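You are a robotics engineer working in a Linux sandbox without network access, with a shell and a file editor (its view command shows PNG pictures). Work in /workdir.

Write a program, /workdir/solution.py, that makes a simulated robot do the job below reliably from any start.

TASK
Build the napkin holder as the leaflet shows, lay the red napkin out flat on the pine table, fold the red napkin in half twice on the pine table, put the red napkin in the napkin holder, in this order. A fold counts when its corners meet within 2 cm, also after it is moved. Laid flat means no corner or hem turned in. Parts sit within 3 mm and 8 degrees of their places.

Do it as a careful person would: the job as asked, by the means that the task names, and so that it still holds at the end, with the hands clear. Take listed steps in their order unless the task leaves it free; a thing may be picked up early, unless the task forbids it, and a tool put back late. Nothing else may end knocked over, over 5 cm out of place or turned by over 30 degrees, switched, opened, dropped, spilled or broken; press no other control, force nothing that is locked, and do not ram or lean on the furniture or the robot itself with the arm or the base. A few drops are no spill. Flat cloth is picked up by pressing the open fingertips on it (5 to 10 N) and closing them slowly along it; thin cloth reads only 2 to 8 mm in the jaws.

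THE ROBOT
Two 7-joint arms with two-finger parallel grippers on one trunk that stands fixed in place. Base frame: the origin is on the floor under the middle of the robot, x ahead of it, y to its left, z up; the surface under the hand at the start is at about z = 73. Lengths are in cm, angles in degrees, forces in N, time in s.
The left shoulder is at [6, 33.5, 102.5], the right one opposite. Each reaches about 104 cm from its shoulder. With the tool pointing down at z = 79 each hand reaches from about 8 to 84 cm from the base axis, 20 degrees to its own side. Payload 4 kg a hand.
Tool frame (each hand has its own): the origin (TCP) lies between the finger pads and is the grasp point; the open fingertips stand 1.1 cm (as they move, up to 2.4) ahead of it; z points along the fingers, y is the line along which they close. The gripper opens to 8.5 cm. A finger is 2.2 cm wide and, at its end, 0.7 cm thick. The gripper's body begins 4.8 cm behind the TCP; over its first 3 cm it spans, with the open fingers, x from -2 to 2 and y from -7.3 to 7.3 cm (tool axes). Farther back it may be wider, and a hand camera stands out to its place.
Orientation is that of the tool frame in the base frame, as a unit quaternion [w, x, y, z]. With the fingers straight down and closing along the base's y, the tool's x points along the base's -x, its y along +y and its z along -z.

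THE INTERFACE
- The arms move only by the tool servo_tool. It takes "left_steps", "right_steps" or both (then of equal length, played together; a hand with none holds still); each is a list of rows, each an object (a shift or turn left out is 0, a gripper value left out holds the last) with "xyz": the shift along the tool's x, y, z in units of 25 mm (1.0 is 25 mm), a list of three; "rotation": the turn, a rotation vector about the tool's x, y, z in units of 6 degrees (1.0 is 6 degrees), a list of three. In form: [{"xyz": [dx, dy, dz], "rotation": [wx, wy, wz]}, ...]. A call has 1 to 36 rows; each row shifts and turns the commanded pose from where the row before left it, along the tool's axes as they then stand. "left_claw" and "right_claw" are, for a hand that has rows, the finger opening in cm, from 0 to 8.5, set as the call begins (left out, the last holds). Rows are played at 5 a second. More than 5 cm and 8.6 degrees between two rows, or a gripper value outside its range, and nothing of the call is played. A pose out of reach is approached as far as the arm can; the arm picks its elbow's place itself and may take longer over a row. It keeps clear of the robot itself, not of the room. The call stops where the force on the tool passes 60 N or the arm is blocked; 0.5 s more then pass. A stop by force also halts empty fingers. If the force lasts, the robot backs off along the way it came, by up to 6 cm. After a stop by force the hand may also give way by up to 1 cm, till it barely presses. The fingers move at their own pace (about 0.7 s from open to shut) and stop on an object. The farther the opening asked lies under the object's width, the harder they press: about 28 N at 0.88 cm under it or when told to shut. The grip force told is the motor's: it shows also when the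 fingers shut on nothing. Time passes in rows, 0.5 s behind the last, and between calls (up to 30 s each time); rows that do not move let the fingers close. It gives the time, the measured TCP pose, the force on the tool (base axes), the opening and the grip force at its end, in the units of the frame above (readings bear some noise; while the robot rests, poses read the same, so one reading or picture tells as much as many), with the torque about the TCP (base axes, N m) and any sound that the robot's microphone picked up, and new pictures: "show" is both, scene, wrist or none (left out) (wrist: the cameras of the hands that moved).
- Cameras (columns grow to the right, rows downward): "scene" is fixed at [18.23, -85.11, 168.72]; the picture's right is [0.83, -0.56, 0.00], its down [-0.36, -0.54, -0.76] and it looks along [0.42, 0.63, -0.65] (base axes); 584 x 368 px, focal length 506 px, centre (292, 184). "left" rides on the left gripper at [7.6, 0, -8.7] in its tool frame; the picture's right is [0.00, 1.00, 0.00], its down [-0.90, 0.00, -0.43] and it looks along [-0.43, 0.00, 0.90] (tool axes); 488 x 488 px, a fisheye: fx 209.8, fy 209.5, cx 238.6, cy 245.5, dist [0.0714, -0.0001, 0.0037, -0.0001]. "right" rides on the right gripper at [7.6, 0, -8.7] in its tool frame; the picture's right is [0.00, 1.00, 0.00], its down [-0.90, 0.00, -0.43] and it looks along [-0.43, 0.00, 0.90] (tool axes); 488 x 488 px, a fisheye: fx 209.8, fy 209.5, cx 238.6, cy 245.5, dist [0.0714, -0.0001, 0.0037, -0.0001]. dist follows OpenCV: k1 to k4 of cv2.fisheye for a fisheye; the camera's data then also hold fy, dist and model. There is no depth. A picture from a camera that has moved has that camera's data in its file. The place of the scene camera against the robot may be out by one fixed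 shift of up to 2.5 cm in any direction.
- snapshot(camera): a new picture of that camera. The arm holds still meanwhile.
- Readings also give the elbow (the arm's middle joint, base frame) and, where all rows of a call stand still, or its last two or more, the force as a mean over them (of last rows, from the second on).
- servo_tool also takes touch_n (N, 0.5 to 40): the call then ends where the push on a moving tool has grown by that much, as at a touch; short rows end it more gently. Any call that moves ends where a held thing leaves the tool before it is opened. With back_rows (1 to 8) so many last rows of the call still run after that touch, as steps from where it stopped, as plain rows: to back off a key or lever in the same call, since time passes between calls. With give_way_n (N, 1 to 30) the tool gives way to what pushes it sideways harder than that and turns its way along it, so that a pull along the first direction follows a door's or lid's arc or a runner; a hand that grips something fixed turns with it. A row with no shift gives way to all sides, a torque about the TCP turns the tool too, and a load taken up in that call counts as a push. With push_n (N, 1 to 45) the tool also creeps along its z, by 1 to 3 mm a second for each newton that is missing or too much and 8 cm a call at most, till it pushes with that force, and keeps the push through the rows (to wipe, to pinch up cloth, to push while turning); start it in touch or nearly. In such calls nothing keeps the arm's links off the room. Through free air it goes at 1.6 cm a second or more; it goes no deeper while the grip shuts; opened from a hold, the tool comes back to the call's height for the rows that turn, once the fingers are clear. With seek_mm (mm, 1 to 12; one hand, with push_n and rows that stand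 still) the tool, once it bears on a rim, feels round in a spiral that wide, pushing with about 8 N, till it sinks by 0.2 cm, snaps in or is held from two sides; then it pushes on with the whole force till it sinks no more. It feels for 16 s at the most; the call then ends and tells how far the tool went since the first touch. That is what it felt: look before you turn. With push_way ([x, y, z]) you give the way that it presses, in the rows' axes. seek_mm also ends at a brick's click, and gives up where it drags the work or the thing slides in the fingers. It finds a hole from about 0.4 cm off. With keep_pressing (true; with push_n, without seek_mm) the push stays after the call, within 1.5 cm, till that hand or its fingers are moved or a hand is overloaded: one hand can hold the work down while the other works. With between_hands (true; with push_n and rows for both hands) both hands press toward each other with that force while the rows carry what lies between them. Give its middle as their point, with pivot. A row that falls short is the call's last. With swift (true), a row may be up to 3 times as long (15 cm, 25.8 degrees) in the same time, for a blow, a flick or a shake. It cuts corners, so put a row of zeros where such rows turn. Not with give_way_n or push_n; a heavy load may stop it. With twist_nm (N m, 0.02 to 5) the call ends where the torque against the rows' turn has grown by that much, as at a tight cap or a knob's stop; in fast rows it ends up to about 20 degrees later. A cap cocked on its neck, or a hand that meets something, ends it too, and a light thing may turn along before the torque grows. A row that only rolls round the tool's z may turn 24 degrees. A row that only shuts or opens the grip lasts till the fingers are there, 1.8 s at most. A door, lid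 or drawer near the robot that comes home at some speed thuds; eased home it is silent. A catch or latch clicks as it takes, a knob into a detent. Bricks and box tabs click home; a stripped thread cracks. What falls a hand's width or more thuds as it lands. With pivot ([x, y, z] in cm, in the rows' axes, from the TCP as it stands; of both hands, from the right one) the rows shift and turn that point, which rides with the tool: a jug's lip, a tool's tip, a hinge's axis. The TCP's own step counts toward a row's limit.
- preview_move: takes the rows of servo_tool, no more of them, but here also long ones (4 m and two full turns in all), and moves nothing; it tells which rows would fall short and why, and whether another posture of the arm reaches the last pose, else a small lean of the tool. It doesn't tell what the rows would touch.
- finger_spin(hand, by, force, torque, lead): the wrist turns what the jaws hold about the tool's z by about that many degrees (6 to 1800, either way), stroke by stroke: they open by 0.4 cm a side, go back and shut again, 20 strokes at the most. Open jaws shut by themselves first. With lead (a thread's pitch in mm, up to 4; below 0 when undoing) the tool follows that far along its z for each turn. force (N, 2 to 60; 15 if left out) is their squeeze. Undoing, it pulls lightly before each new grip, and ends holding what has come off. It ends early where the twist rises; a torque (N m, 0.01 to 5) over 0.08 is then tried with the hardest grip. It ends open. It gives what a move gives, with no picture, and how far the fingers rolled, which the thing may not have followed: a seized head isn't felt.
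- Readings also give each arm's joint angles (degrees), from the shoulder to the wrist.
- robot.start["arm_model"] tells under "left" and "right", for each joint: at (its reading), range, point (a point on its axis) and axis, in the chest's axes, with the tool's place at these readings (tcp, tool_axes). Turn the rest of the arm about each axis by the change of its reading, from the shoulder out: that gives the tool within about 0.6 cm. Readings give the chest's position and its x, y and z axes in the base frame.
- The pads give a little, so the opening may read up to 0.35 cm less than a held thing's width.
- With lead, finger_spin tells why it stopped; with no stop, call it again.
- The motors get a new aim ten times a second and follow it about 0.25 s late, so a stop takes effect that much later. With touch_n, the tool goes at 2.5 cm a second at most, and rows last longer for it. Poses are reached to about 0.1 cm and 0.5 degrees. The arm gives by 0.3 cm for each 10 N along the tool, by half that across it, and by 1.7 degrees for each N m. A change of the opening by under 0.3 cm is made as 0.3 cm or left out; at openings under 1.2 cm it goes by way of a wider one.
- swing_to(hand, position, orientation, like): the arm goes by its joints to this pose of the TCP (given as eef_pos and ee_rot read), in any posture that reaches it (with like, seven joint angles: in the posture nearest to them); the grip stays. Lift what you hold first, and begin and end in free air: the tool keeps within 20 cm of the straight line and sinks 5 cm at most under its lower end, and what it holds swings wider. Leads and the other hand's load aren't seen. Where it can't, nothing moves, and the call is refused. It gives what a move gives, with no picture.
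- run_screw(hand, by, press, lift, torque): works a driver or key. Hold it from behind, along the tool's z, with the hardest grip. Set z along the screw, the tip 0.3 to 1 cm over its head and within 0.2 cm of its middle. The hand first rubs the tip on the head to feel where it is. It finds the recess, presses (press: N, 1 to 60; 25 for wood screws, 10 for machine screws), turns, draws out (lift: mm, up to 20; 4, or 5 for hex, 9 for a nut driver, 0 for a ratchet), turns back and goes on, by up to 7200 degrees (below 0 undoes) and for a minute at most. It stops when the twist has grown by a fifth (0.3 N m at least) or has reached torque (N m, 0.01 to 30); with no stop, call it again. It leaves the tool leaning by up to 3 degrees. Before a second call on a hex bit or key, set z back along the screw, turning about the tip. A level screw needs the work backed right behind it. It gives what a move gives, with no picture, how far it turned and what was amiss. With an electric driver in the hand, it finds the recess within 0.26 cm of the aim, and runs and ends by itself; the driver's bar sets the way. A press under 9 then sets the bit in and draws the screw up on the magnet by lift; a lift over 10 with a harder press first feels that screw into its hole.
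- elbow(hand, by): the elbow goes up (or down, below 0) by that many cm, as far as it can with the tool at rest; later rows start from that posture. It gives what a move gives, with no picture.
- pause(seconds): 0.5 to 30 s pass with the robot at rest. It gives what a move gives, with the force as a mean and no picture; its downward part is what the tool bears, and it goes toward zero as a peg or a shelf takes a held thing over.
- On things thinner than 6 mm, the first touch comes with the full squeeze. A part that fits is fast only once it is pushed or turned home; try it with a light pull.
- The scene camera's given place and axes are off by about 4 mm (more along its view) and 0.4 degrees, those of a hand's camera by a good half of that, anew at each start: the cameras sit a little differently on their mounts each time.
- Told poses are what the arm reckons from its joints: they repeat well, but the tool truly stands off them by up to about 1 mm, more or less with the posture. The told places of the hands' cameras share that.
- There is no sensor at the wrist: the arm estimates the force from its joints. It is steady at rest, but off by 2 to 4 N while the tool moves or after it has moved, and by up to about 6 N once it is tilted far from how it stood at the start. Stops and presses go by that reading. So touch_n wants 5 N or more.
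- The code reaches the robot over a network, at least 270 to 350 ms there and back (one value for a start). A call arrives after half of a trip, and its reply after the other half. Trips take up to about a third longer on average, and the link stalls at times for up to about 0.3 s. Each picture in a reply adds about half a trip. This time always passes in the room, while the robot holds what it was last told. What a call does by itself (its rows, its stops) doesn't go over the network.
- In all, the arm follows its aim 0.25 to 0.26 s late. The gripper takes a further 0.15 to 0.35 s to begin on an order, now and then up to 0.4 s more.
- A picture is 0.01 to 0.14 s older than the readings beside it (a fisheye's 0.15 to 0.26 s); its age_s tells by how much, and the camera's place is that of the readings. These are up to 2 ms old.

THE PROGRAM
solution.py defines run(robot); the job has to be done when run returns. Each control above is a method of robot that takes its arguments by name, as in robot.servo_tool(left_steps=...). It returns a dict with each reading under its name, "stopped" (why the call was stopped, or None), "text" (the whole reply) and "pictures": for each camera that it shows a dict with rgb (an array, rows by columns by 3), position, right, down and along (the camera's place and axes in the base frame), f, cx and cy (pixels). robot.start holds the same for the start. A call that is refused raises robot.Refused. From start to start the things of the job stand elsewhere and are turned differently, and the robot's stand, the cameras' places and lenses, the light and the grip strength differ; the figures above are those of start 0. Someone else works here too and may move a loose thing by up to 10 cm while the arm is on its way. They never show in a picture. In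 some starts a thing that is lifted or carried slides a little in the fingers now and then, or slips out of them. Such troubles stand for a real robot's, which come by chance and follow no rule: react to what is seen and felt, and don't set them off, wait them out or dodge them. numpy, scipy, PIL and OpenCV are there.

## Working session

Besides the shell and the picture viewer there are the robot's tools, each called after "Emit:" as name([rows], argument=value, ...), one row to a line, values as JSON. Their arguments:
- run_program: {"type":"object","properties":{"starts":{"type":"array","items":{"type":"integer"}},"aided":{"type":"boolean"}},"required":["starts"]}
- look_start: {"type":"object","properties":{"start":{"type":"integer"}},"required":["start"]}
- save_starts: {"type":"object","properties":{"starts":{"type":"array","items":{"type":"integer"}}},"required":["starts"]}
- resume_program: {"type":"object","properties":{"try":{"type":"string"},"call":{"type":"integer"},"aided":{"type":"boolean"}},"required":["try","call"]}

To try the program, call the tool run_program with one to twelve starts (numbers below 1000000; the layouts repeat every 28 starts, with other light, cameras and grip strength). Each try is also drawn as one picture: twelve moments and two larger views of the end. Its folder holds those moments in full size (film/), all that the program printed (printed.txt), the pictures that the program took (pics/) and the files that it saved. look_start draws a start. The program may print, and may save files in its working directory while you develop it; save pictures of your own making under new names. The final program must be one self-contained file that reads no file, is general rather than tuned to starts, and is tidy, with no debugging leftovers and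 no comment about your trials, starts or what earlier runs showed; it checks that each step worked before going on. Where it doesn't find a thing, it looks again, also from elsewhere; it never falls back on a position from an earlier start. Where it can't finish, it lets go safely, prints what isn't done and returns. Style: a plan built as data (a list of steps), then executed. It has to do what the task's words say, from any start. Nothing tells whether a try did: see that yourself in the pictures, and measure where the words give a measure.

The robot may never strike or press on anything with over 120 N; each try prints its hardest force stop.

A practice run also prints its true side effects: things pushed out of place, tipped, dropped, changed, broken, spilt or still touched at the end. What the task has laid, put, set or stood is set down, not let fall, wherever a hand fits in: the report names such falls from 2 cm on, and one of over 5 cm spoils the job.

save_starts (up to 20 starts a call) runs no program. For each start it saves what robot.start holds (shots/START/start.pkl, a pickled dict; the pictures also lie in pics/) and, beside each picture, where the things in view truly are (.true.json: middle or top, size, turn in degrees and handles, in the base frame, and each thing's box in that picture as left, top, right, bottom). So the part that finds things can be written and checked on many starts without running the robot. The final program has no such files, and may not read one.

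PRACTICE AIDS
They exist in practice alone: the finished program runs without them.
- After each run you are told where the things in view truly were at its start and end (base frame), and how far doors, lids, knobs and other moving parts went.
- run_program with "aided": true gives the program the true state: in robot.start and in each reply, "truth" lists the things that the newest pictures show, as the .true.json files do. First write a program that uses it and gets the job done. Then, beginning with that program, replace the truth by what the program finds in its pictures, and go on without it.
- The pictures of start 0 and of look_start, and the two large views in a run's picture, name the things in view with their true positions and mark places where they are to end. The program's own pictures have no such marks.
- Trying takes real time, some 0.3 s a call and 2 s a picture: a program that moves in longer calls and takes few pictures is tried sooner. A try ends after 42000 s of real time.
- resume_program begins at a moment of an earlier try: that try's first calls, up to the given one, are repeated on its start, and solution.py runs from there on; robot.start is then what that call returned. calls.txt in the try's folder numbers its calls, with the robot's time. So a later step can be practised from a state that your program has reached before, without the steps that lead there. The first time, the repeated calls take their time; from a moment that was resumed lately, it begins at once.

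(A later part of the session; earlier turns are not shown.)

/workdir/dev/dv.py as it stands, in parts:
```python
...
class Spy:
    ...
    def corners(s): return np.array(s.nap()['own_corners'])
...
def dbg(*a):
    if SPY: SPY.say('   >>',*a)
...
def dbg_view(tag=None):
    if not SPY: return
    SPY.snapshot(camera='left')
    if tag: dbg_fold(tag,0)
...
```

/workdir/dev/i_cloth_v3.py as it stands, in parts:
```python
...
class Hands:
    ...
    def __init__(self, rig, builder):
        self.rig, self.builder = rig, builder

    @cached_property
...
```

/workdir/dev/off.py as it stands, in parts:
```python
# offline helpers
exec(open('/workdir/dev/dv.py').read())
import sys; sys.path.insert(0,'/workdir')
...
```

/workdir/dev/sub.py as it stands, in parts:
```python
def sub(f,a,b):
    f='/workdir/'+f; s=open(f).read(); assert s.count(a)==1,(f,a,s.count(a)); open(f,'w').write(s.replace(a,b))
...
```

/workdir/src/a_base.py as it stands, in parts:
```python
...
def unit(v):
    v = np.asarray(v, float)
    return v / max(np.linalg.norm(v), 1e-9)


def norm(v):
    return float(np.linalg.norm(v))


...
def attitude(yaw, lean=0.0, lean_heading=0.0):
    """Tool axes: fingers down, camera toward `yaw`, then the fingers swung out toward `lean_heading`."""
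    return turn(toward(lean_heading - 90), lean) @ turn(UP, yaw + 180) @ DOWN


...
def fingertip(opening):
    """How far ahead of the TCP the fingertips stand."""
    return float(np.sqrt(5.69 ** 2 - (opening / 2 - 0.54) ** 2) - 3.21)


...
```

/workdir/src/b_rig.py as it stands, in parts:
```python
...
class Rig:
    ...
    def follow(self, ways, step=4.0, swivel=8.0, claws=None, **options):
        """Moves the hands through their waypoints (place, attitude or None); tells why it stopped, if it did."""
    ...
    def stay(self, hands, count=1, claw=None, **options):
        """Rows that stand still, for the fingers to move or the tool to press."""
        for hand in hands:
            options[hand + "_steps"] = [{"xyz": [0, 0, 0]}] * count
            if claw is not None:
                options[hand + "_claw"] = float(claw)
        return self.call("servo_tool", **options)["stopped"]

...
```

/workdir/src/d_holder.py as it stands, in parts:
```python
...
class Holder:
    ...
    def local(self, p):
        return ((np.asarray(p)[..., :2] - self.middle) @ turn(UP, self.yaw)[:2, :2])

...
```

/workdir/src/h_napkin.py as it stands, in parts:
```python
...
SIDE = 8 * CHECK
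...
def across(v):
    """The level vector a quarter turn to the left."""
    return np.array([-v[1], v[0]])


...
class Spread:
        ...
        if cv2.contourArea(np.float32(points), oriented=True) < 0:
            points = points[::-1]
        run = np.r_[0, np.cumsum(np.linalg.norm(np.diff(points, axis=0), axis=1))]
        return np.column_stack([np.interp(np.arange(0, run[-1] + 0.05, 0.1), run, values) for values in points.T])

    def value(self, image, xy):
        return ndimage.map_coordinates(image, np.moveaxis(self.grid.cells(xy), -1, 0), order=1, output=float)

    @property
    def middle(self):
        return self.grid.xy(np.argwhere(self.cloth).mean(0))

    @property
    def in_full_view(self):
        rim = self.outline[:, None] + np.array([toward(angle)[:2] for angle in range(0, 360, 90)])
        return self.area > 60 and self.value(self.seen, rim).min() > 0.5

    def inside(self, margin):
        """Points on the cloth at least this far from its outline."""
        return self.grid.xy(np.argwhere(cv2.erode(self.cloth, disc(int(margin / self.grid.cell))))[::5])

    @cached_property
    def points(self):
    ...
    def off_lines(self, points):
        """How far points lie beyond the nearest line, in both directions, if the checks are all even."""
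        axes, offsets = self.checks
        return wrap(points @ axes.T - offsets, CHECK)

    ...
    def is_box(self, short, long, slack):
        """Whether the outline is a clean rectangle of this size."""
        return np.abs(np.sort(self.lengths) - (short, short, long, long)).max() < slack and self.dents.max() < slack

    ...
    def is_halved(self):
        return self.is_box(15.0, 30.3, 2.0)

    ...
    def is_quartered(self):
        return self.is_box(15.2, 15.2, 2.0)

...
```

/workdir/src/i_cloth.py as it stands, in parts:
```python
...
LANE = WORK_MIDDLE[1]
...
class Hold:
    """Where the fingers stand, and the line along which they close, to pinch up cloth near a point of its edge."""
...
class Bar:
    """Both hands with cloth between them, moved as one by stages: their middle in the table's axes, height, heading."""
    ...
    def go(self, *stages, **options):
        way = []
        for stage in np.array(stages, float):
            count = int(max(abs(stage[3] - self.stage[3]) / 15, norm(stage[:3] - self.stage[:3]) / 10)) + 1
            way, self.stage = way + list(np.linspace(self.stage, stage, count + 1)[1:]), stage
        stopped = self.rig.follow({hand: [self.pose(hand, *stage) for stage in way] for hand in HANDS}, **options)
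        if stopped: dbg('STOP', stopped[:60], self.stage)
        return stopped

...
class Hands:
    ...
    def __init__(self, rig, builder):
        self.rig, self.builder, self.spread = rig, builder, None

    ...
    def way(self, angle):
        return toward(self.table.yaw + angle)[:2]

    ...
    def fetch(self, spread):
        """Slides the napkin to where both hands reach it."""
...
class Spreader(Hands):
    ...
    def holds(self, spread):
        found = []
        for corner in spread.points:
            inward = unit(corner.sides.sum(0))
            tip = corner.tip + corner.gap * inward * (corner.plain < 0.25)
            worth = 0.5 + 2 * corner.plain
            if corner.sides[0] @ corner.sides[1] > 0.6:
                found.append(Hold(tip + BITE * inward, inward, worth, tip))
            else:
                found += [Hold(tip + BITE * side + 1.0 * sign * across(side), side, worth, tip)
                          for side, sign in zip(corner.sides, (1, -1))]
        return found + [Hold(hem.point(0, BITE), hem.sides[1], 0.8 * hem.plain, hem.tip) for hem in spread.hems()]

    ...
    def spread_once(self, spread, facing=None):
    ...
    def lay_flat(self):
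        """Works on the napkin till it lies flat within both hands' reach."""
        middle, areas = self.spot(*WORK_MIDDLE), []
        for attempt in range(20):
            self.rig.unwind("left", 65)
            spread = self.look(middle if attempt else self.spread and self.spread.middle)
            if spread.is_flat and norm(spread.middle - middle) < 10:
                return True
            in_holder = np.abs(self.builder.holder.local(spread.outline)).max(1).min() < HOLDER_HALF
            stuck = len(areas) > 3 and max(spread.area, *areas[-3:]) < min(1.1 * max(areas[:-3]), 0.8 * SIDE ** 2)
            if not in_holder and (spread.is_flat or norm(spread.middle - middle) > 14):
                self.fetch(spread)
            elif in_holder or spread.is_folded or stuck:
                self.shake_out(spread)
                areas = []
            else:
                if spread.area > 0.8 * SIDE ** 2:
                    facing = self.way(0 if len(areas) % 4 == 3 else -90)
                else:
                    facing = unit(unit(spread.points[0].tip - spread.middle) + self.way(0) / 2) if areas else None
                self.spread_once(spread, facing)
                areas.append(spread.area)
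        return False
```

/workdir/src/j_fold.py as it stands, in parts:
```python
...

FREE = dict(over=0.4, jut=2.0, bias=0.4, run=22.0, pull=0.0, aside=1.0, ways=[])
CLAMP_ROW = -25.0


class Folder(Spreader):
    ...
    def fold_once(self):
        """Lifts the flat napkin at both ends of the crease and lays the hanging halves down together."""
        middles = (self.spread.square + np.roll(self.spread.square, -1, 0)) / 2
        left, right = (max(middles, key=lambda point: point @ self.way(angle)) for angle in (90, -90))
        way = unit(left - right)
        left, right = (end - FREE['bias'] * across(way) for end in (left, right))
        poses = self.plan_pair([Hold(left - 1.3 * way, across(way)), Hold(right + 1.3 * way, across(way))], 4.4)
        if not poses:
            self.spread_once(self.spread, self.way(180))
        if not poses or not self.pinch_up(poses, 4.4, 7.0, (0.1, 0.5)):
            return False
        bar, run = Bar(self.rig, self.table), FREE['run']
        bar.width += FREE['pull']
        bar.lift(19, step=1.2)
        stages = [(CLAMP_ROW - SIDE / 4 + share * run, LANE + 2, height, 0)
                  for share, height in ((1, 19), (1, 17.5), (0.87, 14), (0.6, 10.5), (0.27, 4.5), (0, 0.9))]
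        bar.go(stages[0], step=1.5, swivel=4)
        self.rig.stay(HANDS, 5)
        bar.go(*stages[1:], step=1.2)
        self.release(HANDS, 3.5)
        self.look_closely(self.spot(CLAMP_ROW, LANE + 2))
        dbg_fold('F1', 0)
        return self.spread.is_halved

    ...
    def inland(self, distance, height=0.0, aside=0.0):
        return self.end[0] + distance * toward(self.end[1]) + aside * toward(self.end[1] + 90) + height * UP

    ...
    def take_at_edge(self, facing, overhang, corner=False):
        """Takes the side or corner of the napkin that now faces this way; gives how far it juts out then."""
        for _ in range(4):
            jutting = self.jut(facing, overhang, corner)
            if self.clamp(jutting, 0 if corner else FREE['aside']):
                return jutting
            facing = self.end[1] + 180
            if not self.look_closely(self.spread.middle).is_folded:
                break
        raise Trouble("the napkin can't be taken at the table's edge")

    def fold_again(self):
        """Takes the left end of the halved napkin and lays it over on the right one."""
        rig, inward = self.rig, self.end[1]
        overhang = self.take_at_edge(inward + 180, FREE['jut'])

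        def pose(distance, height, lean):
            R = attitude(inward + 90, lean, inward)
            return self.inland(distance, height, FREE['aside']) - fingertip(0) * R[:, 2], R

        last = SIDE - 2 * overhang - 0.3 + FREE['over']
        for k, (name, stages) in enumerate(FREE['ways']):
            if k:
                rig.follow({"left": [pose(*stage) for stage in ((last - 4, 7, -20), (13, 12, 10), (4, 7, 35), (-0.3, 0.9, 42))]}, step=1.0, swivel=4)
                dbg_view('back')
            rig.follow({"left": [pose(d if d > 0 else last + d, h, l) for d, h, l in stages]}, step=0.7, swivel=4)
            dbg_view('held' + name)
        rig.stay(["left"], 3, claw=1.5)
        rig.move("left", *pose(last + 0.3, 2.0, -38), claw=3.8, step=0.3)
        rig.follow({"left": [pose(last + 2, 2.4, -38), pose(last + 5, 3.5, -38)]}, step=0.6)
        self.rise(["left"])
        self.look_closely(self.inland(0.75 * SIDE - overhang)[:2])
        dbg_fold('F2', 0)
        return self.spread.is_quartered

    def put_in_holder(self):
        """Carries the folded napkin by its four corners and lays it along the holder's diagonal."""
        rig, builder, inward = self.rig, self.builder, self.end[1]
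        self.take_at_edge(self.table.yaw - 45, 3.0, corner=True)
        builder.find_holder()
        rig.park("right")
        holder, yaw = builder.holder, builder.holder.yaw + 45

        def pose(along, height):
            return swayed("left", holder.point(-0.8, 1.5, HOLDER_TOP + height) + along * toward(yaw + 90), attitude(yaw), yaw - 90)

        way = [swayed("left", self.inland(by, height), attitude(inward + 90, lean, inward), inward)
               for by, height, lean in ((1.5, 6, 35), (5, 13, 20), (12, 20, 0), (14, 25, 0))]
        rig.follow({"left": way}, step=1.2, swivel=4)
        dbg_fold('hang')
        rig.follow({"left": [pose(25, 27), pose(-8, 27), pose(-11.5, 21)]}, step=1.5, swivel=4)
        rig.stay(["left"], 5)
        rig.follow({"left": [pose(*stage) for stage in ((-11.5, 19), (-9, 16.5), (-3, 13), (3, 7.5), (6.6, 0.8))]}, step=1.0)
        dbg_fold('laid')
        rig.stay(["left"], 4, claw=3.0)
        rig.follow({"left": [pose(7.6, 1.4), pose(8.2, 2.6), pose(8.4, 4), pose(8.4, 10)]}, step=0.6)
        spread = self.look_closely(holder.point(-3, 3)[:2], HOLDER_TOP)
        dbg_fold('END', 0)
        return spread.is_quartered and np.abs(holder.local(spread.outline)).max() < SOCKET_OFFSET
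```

View /workdir/v/b.png

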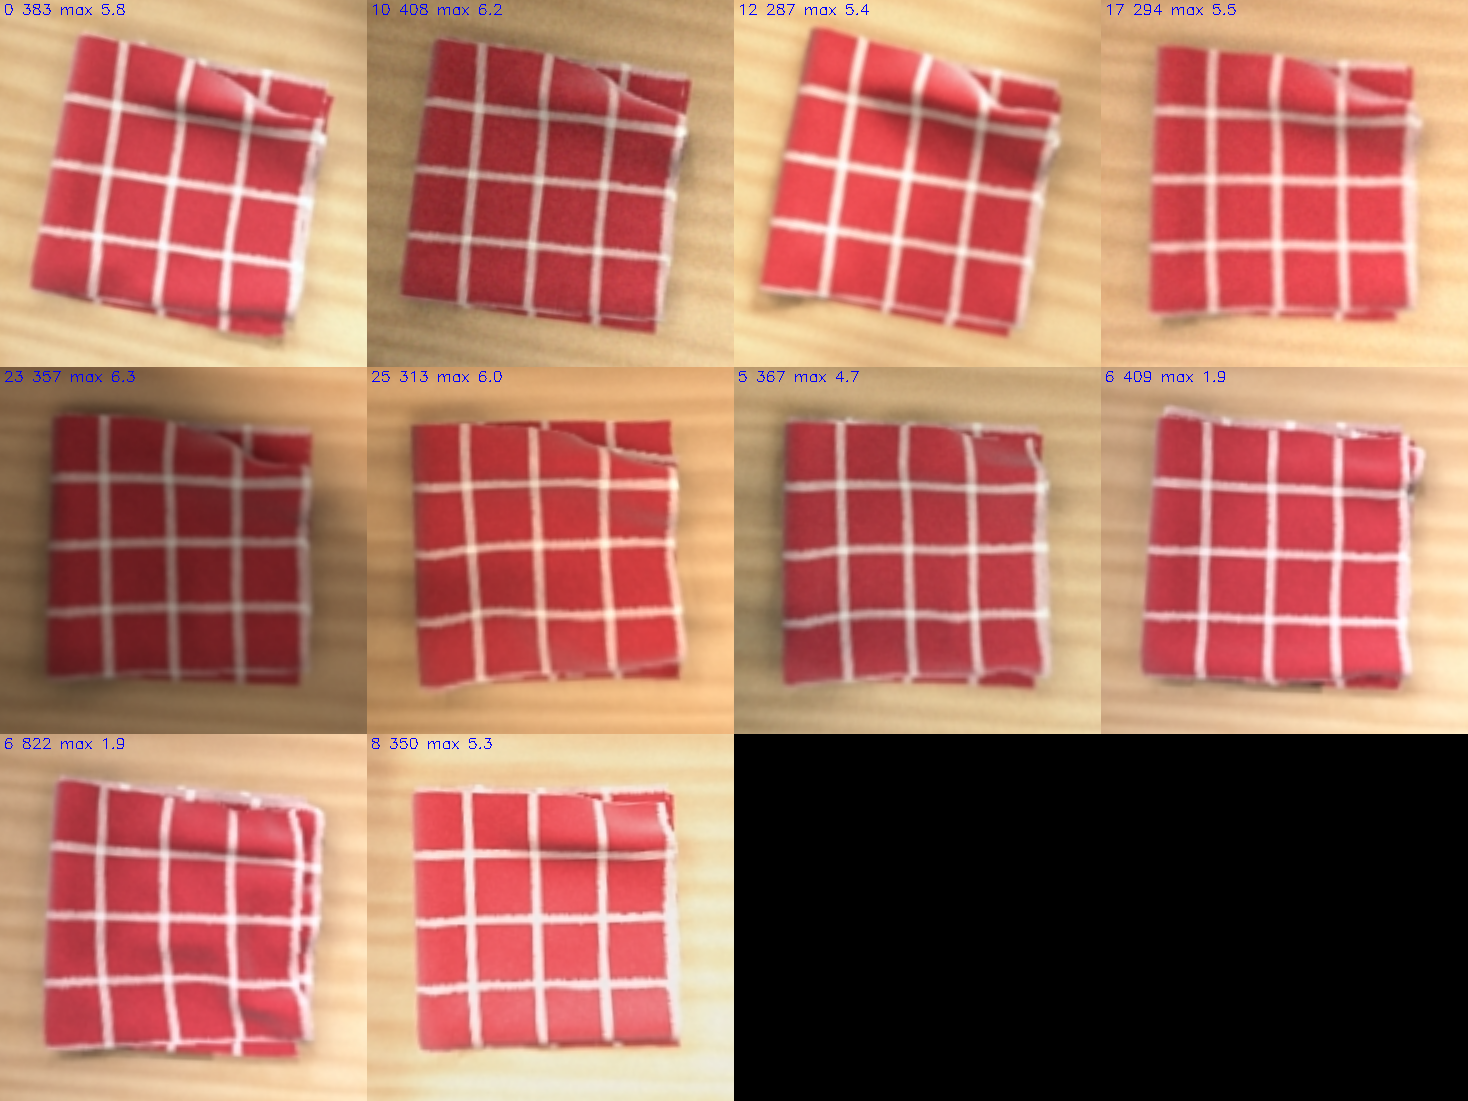

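View /workdir/v/a.png

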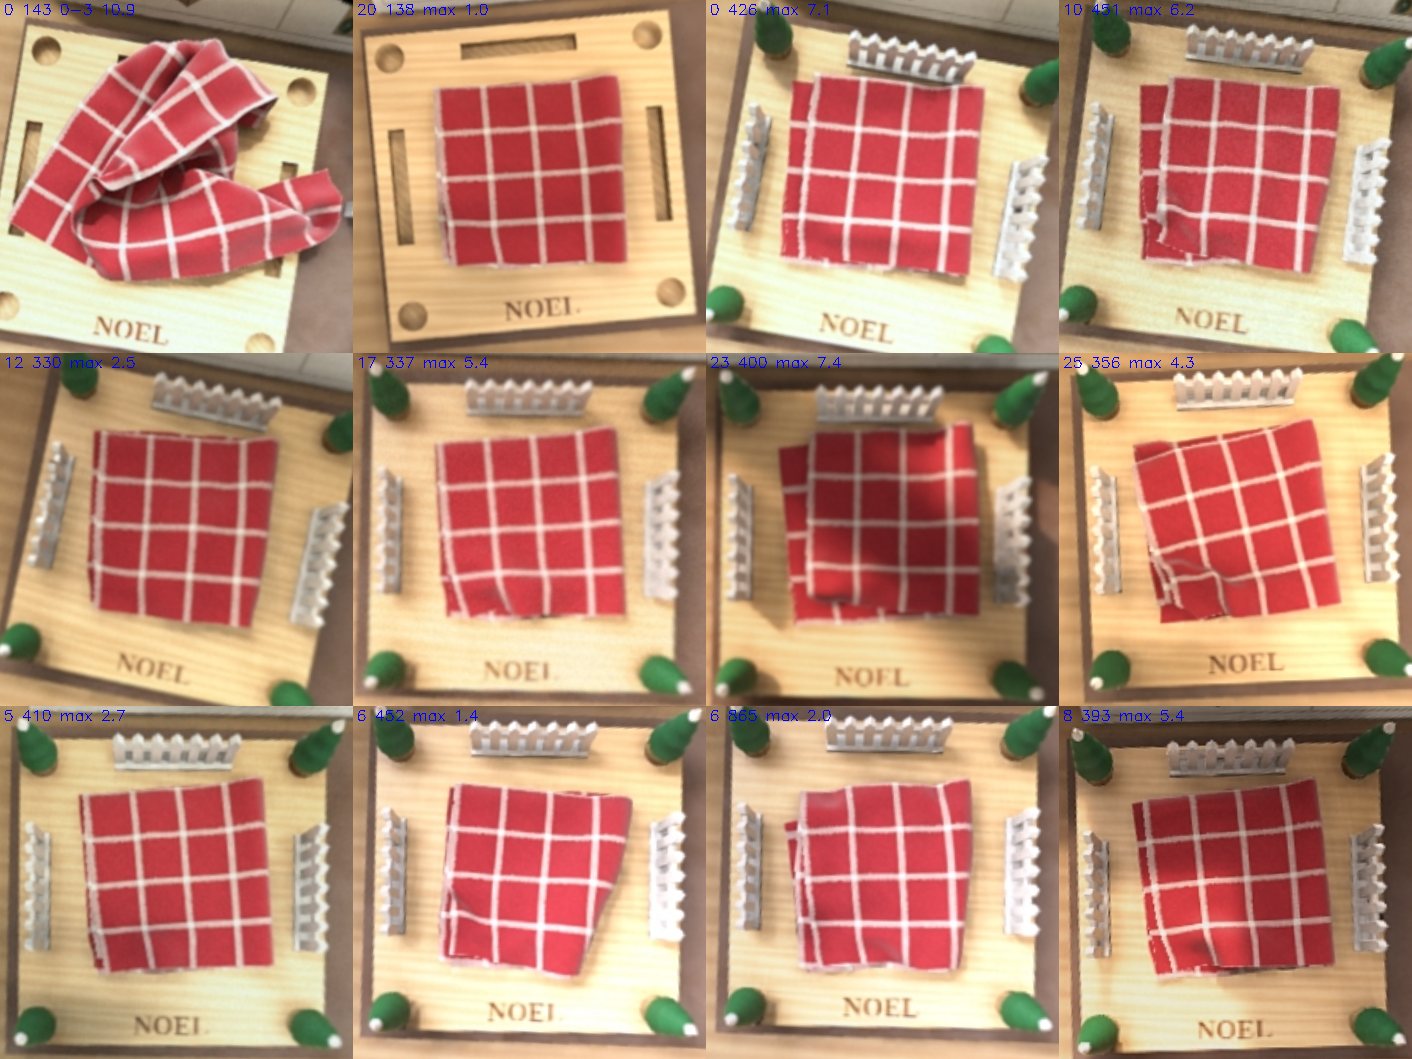

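```bash
cd /workdir && cat dev/sub.py dev/sol_full.py && python - <<'E'
exec(open('dev/sub.py').read())
f='src/h_napkin.py'
sub(f,'''        return self.is_box(15.0, 30.3, 2.0)''','''        return self.is_box(15.2, 30.8, 1.5) and self.is_even''')
sub(f,'''        return self.is_box(15.2, 15.2, 2.0)''','''        return self.is_box(15.2, 15.2, 1.5) and self.is_even''')
sub(f,'''    @property
    def is_halved(self):''','''    @property
    def is_even(self):
        """Whether the top layer has no pleat and its checks end at the outline's corners."""
        return self.pleats < 0.9 and np.linalg.norm(self.off_lines(self.box), axis=1).max() < 1.3

    @property
    def is_halved(self):''')
f='src/j_fold.py'
sub(f,'''FREE = dict(over=0.4, jut=2.0, bias=0.4, run=22.0, pull=0.0, aside=1.0, ways=[])
CLAMP_ROW = -25.0''','''CLAMP_ROW = -25.0
CREASE_BIAS = 0.4
HEM_BIAS = 1.5''')
sub(f,"FREE['bias']","CREASE_BIAS")
sub(f,"Hold(left - 1.3 * way, across(way)), Hold(right + 1.3 * way, across(way))","Hold(left - 1.4 * way, across(way)), Hold(right + 1.6 * way, across(way))")
sub(f,'''        bar, run = Bar(self.rig, self.table), FREE['run']
        bar.width += FREE['pull']
''','''        bar, self.open_side = Bar(self.rig, self.table), self.way(0)
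''')
sub(f,'''        stages = [(CLAMP_ROW - SIDE / 4 + share * run, LANE + 2, height, 0)
                  for share, height in ((1, 19), (1, 17.5), (0.87, 14), (0.6, 10.5), (0.27, 4.5), (0, 0.9))]''','''        stages = [(CLAMP_ROW - SIDE / 4 + ahead, LANE + 2, height, 0)
                  for ahead, height in ((22, 19), (22, 17.5), (19, 14), (13, 10.5), (6, 4.5), (0, 0.9))]''')
sub(f,"0 if corner else FREE['aside']","0 if corner else HEM_BIAS")
s=open(f).read()
a=s.index("        overhang = self.take_at_edge(inward + 180, FREE['jut'])"); b=s.index('        rig.stay(["left"], 3, claw=1.5)')
s=s[:a]+'''        overhang = self.take_at_edge(inward + 180, 2.0)
        last, self.open_side = SIDE - 2 * overhang - 0.2, self.way(-45)

        def pose(distance, height, lean):
            R = attitude(inward + 90, lean, inward)
            return self.inland(distance, height, HEM_BIAS) - fingertip(0) * R[:, 2], R

        stages = ((1.2, 2.4, 20), (3, 3.1, -10), (6, 3.1, -30), (12, 3.1, -35), (last - 5, 3, -35), (last, 0.9, -35))
        rig.follow({"left": [pose(*stage) for stage in stages]}, step=0.7, swivel=4)
        dbg_view('held')
'''+s[b:]
open(f,'w').write(s)
sub(f,'''        holder, yaw = builder.holder, builder.holder.yaw + 45
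''','''        holder, yaw, self.open_side = builder.holder, builder.holder.yaw + 45, self.way(135)
''')
sub(f,'''        return spread.is_quartered and np.abs(holder.local(spread.outline)).max() < SOCKET_OFFSET''','''        inside = np.abs(holder.local(spread.outline)).max() < SOCKET_OFFSET
        return inside and spread.is_box(15, 15, 3.2) and spread.pleats < 1.8''')
f='src/i_cloth.py'
sub(f,"        self.rig, self.builder, self.spread = rig, builder, None","        self.rig, self.builder = rig, builder\n        self.spread, self.open_side = None, np.zeros(2)")
sub(f,'''        for corner in spread.points:
            inward = unit(corner.sides.sum(0))
            for _, p, R''','''        for corner in sorted(spread.points, key=lambda corner: -corner.tip @ self.open_side * spread.is_folded):
            inward = unit(corner.sides.sum(0))
            for _, p, R''')
sub(f,'''            if not in_holder and (spread.is_flat or norm(spread.middle - middle) > 14):
                self.fetch(spread)
            elif in_holder or spread.is_folded or stuck:''','''            if not in_holder and (spread.is_flat or norm(spread.middle - middle) > 14):
                self.fetch(spread)
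            elif attempt < 2 and spread.is_box(SIDE / 2, SIDE, 3):
                self.spread_once(spread, self.open_side)
            elif in_holder or spread.is_folded or stuck:''')
sub(f,"        if stopped: dbg('STOP', stopped[:60], self.stage)","        dbg_if(stopped, 'STOP', self.stage)")
open('dev/dv.py','a').write('''def dbg_if(c,*a):
    if c: dbg(*a,str(c)[:70])
''')
E
grep -n 'dbg\|SPY\|FREE\|cmp(' src/*.py | cut -c1-170
```

```text
def sub(f,a,b):
    f='/workdir/'+f; s=open(f).read(); assert s.count(a)==1,(f,a,s.count(a)); open(f,'w').write(s.replace(a,b))
def between(f,a,b,new):
    f='/workdir/'+f; s=open(f).read(); i=s.index(a); j=s.index(b,i) if b else len(s); open(f,'w').write(s[:i]+new+s[j:])
exec(open('/workdir/dev/off.py').read())
import os,traceback
START=int(os.getcwd().split('start')[-1].split('_')[0])
real_run=run
def run(robot):
    global SPY,FRAME
    SPY=spy=Spy(robot)
    if spy.truth:
        spy.snapshot(camera='scene'); h=named(spy.truth,'napkin holder')[0]; FRAME=Holder(np.array(h['centre'][:2]),h['yaw']+90)
    try: real_run(spy)
    except Exception: print(traceback.format_exc()[-500:])
    if spy.truth: dbg_end(spy)
src/b_rig.py:142:                dbg('swing refused', str(e)[:150])
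src/g_build.py:60:            dbg('find holder', round(share, 2), np.round(first.mount, 2), np.round(holder.middle, 2))
src/g_build.py:77:        dbg('holder', np.round(np.r_[holder.middle - self.holder.middle, holder.yaw - self.holder.yaw], 2), round(share, 2))
src/g_build.py:109:            dbg('survey', *[cmp(part, SPY.truth) for part in self.loose] if SPY.truth else [round(part.match, 2) for part in self.loose])
src/g_build.py:135:        dbg('stands', socket, np.round(level.foot - goal.foot, 2), round(level.match, 2), round(free.tilt), round(free.match, 2))
src/g_build.py:188:        dbg('close', cmp(part, SPY.truth) if SPY.truth else part.match)
src/g_build.py:242:        dbg('level rise', round(rise, 2))
src/g_build.py:271:            dbg('inserted', 'drawn', round(norm(drawn), 1), np.round(rig.place(hand) - way[-1][0], 2), stopped)
src/g_build.py:307:        dbg('stand tree', directly, pick.cost)
src/g_build.py:383:            dbg(socket, 'lean', round(norm(split_attitude(pick.grip.axes)[1])), round(pick.opening, 1), pick.spin, pick.tilt, end.spin, end.tilt)
src/g_build.py:398:        dbg('inspect', round(share, 2))
src/h_napkin.py:211:        dbg('lies', seen.sum(), round(agree[seen].mean(), 2))
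src/i_cloth.py:81:        dbg_if(stopped, 'STOP', self.stage)
src/i_cloth.py:135:            dbg_look(spread, view)
src/i_cloth.py:195:        dbg('pinched', [rig.opening(hand) for hand in poses])
src/i_cloth.py:272:        dbg('band', round(laid.value(laid.cloth, band).mean(), 2), round(laid.value(laid.seen, band).mean(), 2), round(bar.width, 1))
src/i_cloth.py:317:                dbg_pair(pair)
src/j_fold.py:33:        dbg_fold('F1', 0)
src/j_fold.py:71:            dbg('jut', round(spin, 1), np.round(self.table.local(to) - self.table.local(middle), 1))
src/j_fold.py:98:            dbg_view()
src/j_fold.py:102:            dbg_view('clamped')
src/j_fold.py:132:        dbg_view('held')
src/j_fold.py:138:        dbg_fold('F2', 0)
src/j_fold.py:155:        dbg_fold('hang')
src/j_fold.py:159:        dbg_fold('laid')
src/j_fold.py:163:        dbg_fold('END', 0)
src/k_plan.py:33:        dbg('STEP', step.name)
```

```bash
cd /workdir && cat src/g_build.py
```

```text
# ---------------------------------------------------------------- building the holder

LEAFLET_FOOT = 16.3
TABLE_FRONT = -40.5
CARRY_FOOT = 83.0
PLAIN_MATCH = 0.62
LOOSE_TILT = 4


def sheet(frame, xs, ys, height):
    """Points, a centimetre apart, on a surface given in a holder's axes."""
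    x, y = (values.ravel() for values in np.meshgrid(np.arange(xs[0], xs[1] + 1), np.arange(ys[0], ys[1] + 1)))
    return np.c_[x, y, height(x) + 0 * x] @ turn(UP, frame.yaw).T + at(frame.middle, 0)


class Builder:
    """Finds the base and the loose parts with the right hand's camera and sets the parts in their sockets."""
    hand = "right"

    def __init__(self, rig):
        self.rig = rig
        self.holder = self.frame = self.lost_at = None
        self.loose, self.filled, self.mistaken, self.last_grips = [], [], [], {}

    def goal(self, socket, holder=None):
        shape, holder = FENCE if socket in SLOTS else TREE, holder or self.holder
        yaw = holder.yaw + (90 if socket == "back" else 0)
        return Part(shape, holder.socket(socket) - SOCKET_DEPTH * UP, turn(UP, yaw))

    def seated(self, holder=None):
        return [self.goal(socket, holder) for socket in self.filled]

    def others(self, part=None):
        return [other for other in self.loose if other is not part] + self.seated()

    def on_holder(self, part, margin=0.0):
        return np.abs(self.holder.local(part.middle)).max() < HOLDER_HALF + margin

    # ---- looking

    def refit(self, views, holder, held=(), **options):
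        """The base's refined place and how well it fits, leaving out what parts hide of it."""
        parts = [*self.loose, *self.seated(holder), *held]
        return fit_holder([hide(view, parts) if parts else view for view in views], holder, self.filled, **options)

    def find_holder(self, hand=hand):
        """Finds the base; the first time with each hand, opposite views of it also correct that camera's mount."""
        calibrate, side = not self.rig.mounts[hand].any(), 1 if hand == "left" else -1
        for spot in ((63, 12 * side - 4), (63, -8 * side - 4), (50, 26 * side - 4), (75, -10), (45, -5)):
            first = self.rig.look_down(hand, at(spot, 107))
            holder, share = self.refit([first], search_holder(first, spot, 26, self.filled))
            if share < 0.35:
                continue
            out = bearing(hand, holder.middle)
            stands = ((0, 5, 90), (-2, -4, -90)) if calibrate else ((-10, 4, 0),)
            views = [self.rig.look_down(hand, holder.point(x, y * side, 100), out + yaw * side) for x, y, yaw in stands]
            holder, share = self.refit([first, *views], holder, calibrate=calibrate)
            dbg('find holder', round(share, 2), np.round(first.mount, 2), np.round(holder.middle, 2))
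            if share > 0.45:
                self.rig.mounts[hand] = first.mount
                self.holder, self.frame = holder, self.frame or holder
                return
        raise Trouble("the holder's base isn't to be seen")

    def socket_is_there(self, socket, grip, spin):
        """Refines the base's place from a look at the socket, past the part that is held just above the base."""
        goal = self.goal(socket).spun(spin)
        p, R = grip.tool(goal)
        way = [(self.rig.place(self.hand) + 1.2 * UP, R)]
        way += [(p - 3.2 * toward(split_attitude(R)[0]) + 2 * UP, R)] if goal.shape is TREE else []
        self.rig.follow({self.hand: way}, step=1.2)
        view = self.rig.view(self.hand)
        judged = [socket] if goal.shape is TREE else EDGE_NAMES
        holder, share = self.refit([view], self.holder, [grip.part(goal.shape, *view.tool)], judged=judged)
        dbg('holder', np.round(np.r_[holder.middle - self.holder.middle, holder.yaw - self.holder.yaw], 2), round(share, 2))
        if share > 0.45:
            self.holder = holder
        return share > 0.45

    def table_only(self, view):
        pixels = np.stack(np.indices(view.clear.shape)[::-1], -1)
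        spots = self.frame.local(view.on_level(pixels, TABLE_Z))
        view.clear[(spots[..., 0] > LEAFLET_FOOT) & (np.abs(spots[..., 1] + 9) < 24) | (spots[..., 0] < TABLE_FRONT)] = 0
        return view

    def survey(self, shape):
        """Looks for all loose parts, from other and other places till one of this shape is plainly among them."""
        grid = Grid(self.frame.point(-10, -18), 40, 0.4)
        spots = self.frame.local(grid.points(0))
        allowed = (spots[..., 0] > TABLE_FRONT) & (spots[..., 0] < LEAFLET_FOOT + 1)
        rounds = [((6, -20), (-4, -34), (-16, -16)), ((-12, -6), (4, 4), (-18, 10)),
                  ((-26, -22), (-26, -42), (-8, -50)), ((8, -34), (8, -48), (-6, -26))]
        if self.lost_at is not None:
            rounds.insert(0, self.frame.local(self.lost_at) + ((2, -8), (-12, -4), (-3, 8)))
        self.lost_at, best = None, (0.0, [])
        for places in rounds:
            views = [self.rig.look_down(self.hand, self.frame.point(*place, 102), claw=WIDE) for place in places]
            self.loose = []
            holder, share = self.refit(views, search_holder(views[0], self.holder.middle, 12, self.filled))
            self.holder = holder if share > 0.5 else self.holder
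            views = [self.table_only(view) for view in views]
            for kind, sockets in ((TREE, HOLES), (FENCE, SLOTS)):
                wanted = len(set(sockets) - set(self.filled))
                parts = find_parts(views, kind, grid, allowed, self.others()) if wanted else []
                self.loose += [part for part in parts
                               if all(norm(part.middle - spot) > 2 for spot in self.mistaken)][:wanted]
            dbg('survey', *[cmp(part, SPY.truth) for part in self.loose] if SPY.truth else [round(part.match, 2) for part in self.loose])
            match = max((part.match for part in self.loose if part.shape is shape), default=0.0)
            best = max(best, (match, self.loose), key=lambda found: found[0])
            if match > PLAIN_MATCH:
                break
        self.loose = best[1]
        if not self.loose:
            raise Trouble(f"no loose {shape.name} is to be seen")

    def two_views(self, p, R):
        """Pictures from beside and from behind a tool pose, where the hand then stays."""
        behind = p - 8 * R[:, 2] - 2 * R[:, 0]
        behind[2] = max(behind[2], 85.5)
        beside = min((behind + 9 * side * R[:, 1] for side in (-1, 1)), key=lambda q: stretch(self.hand, q, R))
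        views = []
        for spot in (at(beside, behind[2]), behind):
            self.rig.travel(self.hand, spot, R, height=86.0, claw=WIDE)
            views.append(self.table_only(self.rig.view(self.hand)))
        return views

    def stands_in(self, views, socket):
        """Whether the pictures show a part upright in the socket."""
        goal = self.goal(socket)
        others = [other for other in self.others() if norm(other.foot - goal.foot) > 1]
        level = fit_part(views, goal, others, LEVEL_WAYS, (2.0, 1.0))
        free = fit_part(views, level, others, blurs=(2.0, 1.0))
        dbg('stands', socket, np.round(level.foot - goal.foot, 2), round(level.match, 2), round(free.tilt), round(free.match, 2))
        tipped = free.tilt > 9 and free.match > level.match + goal.shape.doubt
        return norm(level.foot - goal.foot) < 0.7 and level.match > (0.3 if goal.shape is FENCE else 0.6) and not tipped

    # ---- choosing how to hold a part

    def obstacles(self, part=None):
        """Points on the other parts, the base, the board under it and the leaflet behind it."""
        return np.concatenate([other.points(other.shape.corners) for other in self.others(part)] + [
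            sheet(self.holder, (-13, 13), (-13, 13), lambda x: HOLDER_TOP),
            sheet(self.frame, (-15, 15), (-31, 14), lambda x: SUPPORTS[1]),
            sheet(self.frame, (17, 35), (-31, 13), lambda x: TABLE_Z + 1.37 * (x - LEAFLET_FOOT))])

    def best_pick(self, part, grip, opening, obstacles, spins=(0,), most_tilt=0, hand=hand):
        """The easiest of the ways to have the hand on a part with this grip, or None if none is in reach."""
        obstacles = obstacles[np.linalg.norm(obstacles - part.middle, axis=1) < 25]
        picks = []
        for spin in spins:
            for tilt in sorted(range(-most_tilt, most_tilt + 1), key=abs):
                pick = Pick(part, grip, opening, spin, tilt)
                p, R = pick.tool(part)
                if reachable(hand, p + 2 * UP, R):
                    room = min(gripper_gaps((obstacles - p - lift * UP) @ R, gripper_boxes(opening)).min(initial=9)
                               for lift in (0, 1.5, 3))
                    roll = abs(wrap(split_attitude(R)[0] - bearing(hand, p)))
                    pick.cost = abs(tilt) / 2 + roll / 90 + 30 * max(0.15 - room, 0) - min(room, 1.5)
                    picks.append(pick)
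                    break
        return cheapest(picks)

    def plan_fit(self, parts, socket):
        """How to take one of these upright parts, and how the hand then stands at the socket."""
        goal, plans = self.goal(socket), []
        spins, may_tilt = ((0, 180), 1) if goal.shape is FENCE else (range(0, 360, 15), 0)
        for lean in (0, 10, 20, 30, 40):
            grip = upright_grip(goal.shape, lean)
            end = self.best_pick(goal, grip, grip.width + 1.2, self.obstacles(), spins, 12 * may_tilt)
            for part, more in itertools.product(parts if end else (), (2.4, 1.4)):
                pick = self.best_pick(part, grip, grip.width + more, self.obstacles(part), spins, 24 * may_tilt)
                if pick:
                    plans.append((pick.cost + 2 * end.cost + (lean / 20) ** 2 / 2 - more / 2, pick, end))
        if not plans:
            raise Trouble(f"no {goal.shape.name} can be brought to the {socket} socket")
        return min(plans, key=lambda plan: plan[0])[1:]

    # ---- handling

    def take(self, pick):
        """Looks closely, grips the part and lifts it. Gives the grip, or None if the part isn't in the hand."""
        rig, hand, expected = self.rig, self.hand, pick.part
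        views = self.two_views(*pick.tool(expected))
        supports = (HOLDER_TOP - SOCKET_DEPTH, HOLDER_TOP) if self.on_holder(expected, 0.5) else SUPPORTS[:2]
        part = like(settle(views, expected, self.others(expected), supports), expected)
        dbg('close', cmp(part, SPY.truth) if SPY.truth else part.match)
        self.loose.remove(expected)
        if part.match < 0.55:
            self.mistaken.append(expected.middle)
            self.loose = []
            return None
        if norm(part.middle - expected.middle) > 1.5 or norm(rotation_vector(part.axes @ expected.axes.T)) > 20:
            self.loose.append(part)
            return None
        p, R = pick.tool(part)
        rig.move(hand, drawn_in(hand, p + 3.6 * UP, R), R, claw=pick.opening, step=1.5)
        rig.follow({hand: [(p + 2 * UP, R), (p, R)]}, step=0.6, touch_n=8)
        if norm(rig.place(hand) - p) < 0.4:
            rig.stay([hand], 5, claw=0)
        if pick.grip.holds(rig.opening(hand)):
            here, now = rig.pose(hand)
            grip = Grip(pick.grip.point + (here - p) @ now * (1, 0, 1) @ pick.grip.axes.T, pick.grip.axes,
                        rig.opening(hand))
            rig.follow({hand: [(here + 2 * UP, now), (drawn_in(hand, here + 6 * UP, now), now)]}, step=2)
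            if grip.holds(rig.opening(hand)):
                return grip
        self.lose(hand, pick.opening)
        return None

    def lose(self, hand, opening):
        """Opens a hand that has lost its part, and has the parts looked for from there."""
        self.loose, self.lost_at = [], self.rig.place(hand)
        self.let_go(hand, opening)

    def let_go(self, hand, opening):
        self.rig.stay([hand], 4, claw=min(opening, WIDE))
        p, R = self.rig.pose(hand)
        clear = p - 2.5 * R[:, 2] + UP
        self.rig.follow({hand: [(drawn_in(hand, clear, R), R), (drawn_in(hand, clear + 4 * UP, R), R)]}, step=2)

    def bring_down(self, hand, grip, p, R, high=True):
        """Carries the held part to a pose till it bears on something; tells whether it is still held."""
        if high:
            self.rig.travel(hand, p + 4.5 * UP, R, height=p[2] + CARRY_FOOT - HOLDER_TOP)
        else:
            self.rig.travel(hand, p + 1.5 * UP, R, height=p[2] + 1.5)
        if grip.holds(self.rig.opening(hand)):
            self.rig.follow({hand: [(p + 0.9 * UP, R), (p + 0.45 * UP, R), (p + 0.1 * UP, R)]}, step=0.6, touch_n=8)
        return grip.holds(self.rig.opening(hand))

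    def level(self, grip, socket, spin, high):
        """Presses the held part flat on the base beside its socket, which undoes any slide in the fingers."""
        rig, hand, goal = self.rig, self.hand, self.goal(socket)
        inward = unit(self.holder.point(0, 0, goal.foot[2]) - goal.foot) * (6.0 if goal.shape is FENCE else 3.6)
        p, R = grip.tool(goal.spun(spin).moved(inward + SOCKET_DEPTH * UP))
        if not self.bring_down(hand, grip, p, R, high):
            return None
        rig.stay([hand], 4, push_n=12, push_way=(-UP @ R).tolist())
        rise = rig.place(hand)[2] - p[2]
        dbg('level rise', round(rise, 2))
        if not grip.holds(rig.opening(hand)):
            return None
        return Grip(grip.point + UP * np.clip(rise, -0.6, 1.2), grip.axes, grip.width)

    def insert(self, grip, socket, end):
        """Sets the held part into its socket and lets go; tells whether it went all the way down."""
        rig, hand, high = self.rig, self.hand, True
        for offset in (0.0, 0.0, 0.3, -0.3):
            width, grip = grip.width, self.level(grip, socket, end.spin, high)
            if grip is None:
                self.lose(hand, width + 1.2)
                return False
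            high = not self.socket_is_there(socket, grip, end.spin)
            if high:
                self.find_holder()
                continue
            goal = self.goal(socket).spun(end.spin)
            goal = goal.moved(offset * goal.axes[:, 0])
            way = min((edge_first(goal, grip, side, min(abs(end.tilt), LOOSE_TILT)) for side in (-1, 1)),
                      key=lambda way: stretch(hand, *way[0]))
            # Where the arm is too short to right the part, the part draws the base nearer.
            drawn = drawn_in(hand, *way[-1]) - way[-1][0]
            way = [(drawn_in(hand, p, R), R) for p, R in way]
            rig.follow({hand: [(way[0][0] + 0.7 * UP, way[0][1]), way[0]]}, step=1.5)
            stopped = rig.follow({hand: way[1:]}, step=0.4, swivel=4, touch_n=15)
            if not stopped:
                self.holder = Holder(self.holder.middle + drawn[:2], self.holder.yaw)
                rig.stay([hand], 3, push_n=8, push_way=(-UP @ way[-1][1]).tolist())
            dbg('inserted', 'drawn', round(norm(drawn), 1), np.round(rig.place(hand) - way[-1][0], 2), stopped)
            home = not stopped and abs(rig.place(hand)[2] - way[-1][0][2]) < 0.25
            if home or not grip.holds(rig.opening(hand)):
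                (self.let_go if home else self.lose)(hand, width + 1.2)
                return home
            rig.shift(hand, 1.5 * UP, step=0.5)
        self.set_down(hand, grip, end.part.shape)
        return False

    def set_down(self, hand, grip, shape, poses=None):
        """Puts the held part on the base's free middle, upright unless other poses are given."""
        spots = [self.holder.point(x, y) for x, y in ((0, 0), (-4, 4), (-4, -4), (-8, 0))]
        poses = poses or [Part(shape, spot, np.eye(3)) for spot in spots]
        spins = range(0, 360, 15) if poses[0].tilt < 45 else (0,)
        pick = cheapest(self.best_pick(pose, grip, grip.width + 1.5, self.obstacles(), spins, hand=hand) for pose in poses)
        if pick is None:
            raise Trouble(f"there is no place in reach to set the {shape.name} down")
        p, R = pick.tool(pick.part)
        if self.bring_down(hand, grip, p, R):
            self.rig.stay([hand], 4, push_n=8, push_way=(-UP @ R).tolist())
            self.loose.append(replace(pick.part.spun(pick.spin), match=1.0))
            self.let_go(hand, grip.width + 2.5)
        else:
            self.lose(hand, grip.width + 2.5)

    def stand_tree(self, part):
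        """Takes a lying tree from its tip's side and stands it up, or first lays it so that this can be done."""
        def pick_of(tree, lean, facing=0):
            return self.best_pick(tree, lying_tree_grip(tree, lean, facing), 5.6, self.obstacles(part))

        pick = cheapest(pick_of(part, lean) for lean in (0, -20, -35) if part.tilt + lean < 72)
        directly = pick is not None and pick.cost < 3
        if not directly:
            pick = cheapest(pick_of(part, lean, facing) for lean in (-15, 0, 15, 30) for facing in (0, 180))
        if pick is None:
            raise Trouble("a lying tree is out of reach")
        dbg('stand tree', directly, pick.cost)
        grip = self.take(pick)
        if grip is not None:
            laid = [resting(TREE, 104, yaw, self.holder.point(-5, 0), HOLDER_TOP) for yaw in range(0, 360, 15)]
            laid = [like(tree, part.moved(0, UP * heading(tree.axes[:, 2]) - UP * heading(part.axes[:, 2])))
                    for tree in laid if (again := pick_of(tree, -35)) and again.cost < 1]
            self.set_down(self.hand, grip, TREE, None if directly else laid)

    def stand_fence(self, part):
        """Lifts a lying fence by its edges and hands it to the other hand, which stands it up."""
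        rig, giver, taker = self.rig, self.hand, OTHER[self.hand]
        picks = []
        for end, facing, lean, opening in itertools.product((1, -1), (1, -1), (0, 10, -10, 20, -20), (6.0, 5.2)):
            pick = self.best_pick(part, lying_fence_grip(part, end, facing, lean), opening, self.obstacles(part))
            if pick and self.meeting(pick.grip):
                pick.cost += abs(lean) / 10 + self.meeting(pick.grip)[0] - opening / 2
                picks.append(pick)
        if not picks:
            raise Trouble("a lying fence is out of reach")
        grip = self.take(cheapest(picks))
        if grip is None:
            return
        _, fence, second = self.meeting(grip) or self.meeting(cheapest(picks).grip)
        p, R = second.tool(fence)
        rig.travel(giver, *grip.tool(fence), height=90)
        fence = grip.part(FENCE, *rig.pose(giver))
        p, R = second.tool(fence)
        rig.travel(taker, p - 8 * R[:, 2], R, height=96, claw=3.0)
        stopped = rig.move(taker, p, R, step=0.6, touch_n=8)
        if not stopped and grip.holds(rig.opening(giver)):
            rig.stay([taker], 5, claw=0)
        if second.holds(rig.opening(taker)):
            rig.stay([giver], 4, claw=6.5)
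            here, now = rig.pose(giver)
            rig.follow({giver: [(here - 8 * now[:, 2], now), PARK[giver]]})
            self.set_down(taker, second, FENCE)
            rig.park(taker)
            return
        self.let_go(taker, 3.0)
        rig.park(taker)
        self.set_down(giver, grip, FENCE, [resting(FENCE, tilt, yaw, self.holder.middle, HOLDER_TOP)
                                           for tilt in (97 * np.sign(-grip.axes[1, 2]),) for yaw in range(0, 360, 15)])

    def meeting(self, grip):
        """The cost and the fence's pose at which the hands can best meet on it, and the second hand's grip."""
        first = upright_grip(FENCE, 30, along=-1.6)
        spin = turn(UP, 0 if grip.point[0] > 0 else 180)
        second = Grip(spin @ first.point, spin @ first.axes, first.width)
        meetings = []
        for yaw, roll in itertools.product(range(0, 360, 20), (-75, -60, -45, 45, 60, 75)):
            fence = Part(FENCE, self.holder.point(-6, 0, 88) * (1, 0.5, 1), turn(UP, yaw) @ turn((1, 0, 0), roll))
            tools = {self.hand: grip.tool(fence), OTHER[self.hand]: second.tool(fence)}
            apart = wrist_of(*tools["left"])[1] - wrist_of(*tools["right"])[1]
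            if apart > 20 and all(reachable(hand, p, R, 68) and R[2, 2] < -0.2 and R[2, 0] > -0.4
                                  for hand, (p, R) in tools.items()):
                rolls = [abs(wrap(split_attitude(R)[0] - bearing(hand, p))) for hand, (p, R) in tools.items()]
                meetings.append((max(rolls) / 60 - apart / 20, fence, second))
        return min(meetings, key=lambda meeting: meeting[0], default=None)

    def fill(self, socket):
        """Sets a part in the socket, looking for the parts anew whenever something goes amiss."""
        shape = self.goal(socket).shape
        for _ in range(12):
            if socket in self.filled:
                break
            self.rig.unwind(self.hand, 50)
            if not any(part.shape is shape for part in self.loose):
                self.survey(shape)
            parts = [part for part in self.loose if part.shape is shape]
            parts = [part for part in parts if part.match > PLAIN_MATCH] or parts
            parts = [part for part in parts if self.on_holder(part)] or parts
            upright = [part for part in parts if part.tilt < 45]
            if not upright:
                (self.stand_fence if shape is FENCE else self.stand_tree)(parts[0])
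                continue
            pick, end = self.plan_fit(upright, socket)
            dbg(socket, 'lean', round(norm(split_attitude(pick.grip.axes)[1])), round(pick.opening, 1), pick.spin, pick.tilt, end.spin, end.tilt)
            grip = self.take(pick)
            if grip is None:
                continue
            if self.insert(grip, socket, end):
                self.last_grips[socket] = grip, end.spin
                self.inspect(socket)
        return socket in self.filled

    def inspect(self, socket, again=True):
        """Looks closely at a socket and notes whether its part stands in it."""
        grip, spin = self.last_grips[socket]
        views = self.two_views(*grip.tool(self.goal(socket).spun(spin)))
        self.filled = [other for other in self.filled if other != socket]
        holder, share = self.refit(views, self.holder, [self.goal(socket)])
        dbg('inspect', round(share, 2))
        if share < 0.3 and again:
            self.find_holder()
            return self.inspect(socket, again=False)
        self.holder = holder
        if self.stands_in(views, socket):
            self.filled, self.mistaken = self.filled + [socket], []
        else:
            self.loose, self.lost_at = [], self.holder.socket(socket)

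    def begin(self):
        """Finds the bare base with either hand's camera."""
        for hand in HANDS:
            self.rig.park(OTHER[hand])
            self.find_holder(hand)
        return True

    def is_complete(self):
        """Looks whether all parts still stand in their sockets."""
        self.rig.park(OTHER[self.hand])
        self.find_holder()
        views = [self.rig.look_down(self.hand, self.holder.point(-6, y, 96), claw=WIDE) for y in (5, -5)]
        for socket in [socket for socket in self.filled if not self.stands_in(views, socket)]:
            self.inspect(socket)
        self.rig.park(self.hand)
        return len(self.filled) == len(SLOTS) + len(HOLES)


def cheapest(picks):
    return min(filter(None, picks), key=lambda pick: pick.cost, default=None)
```

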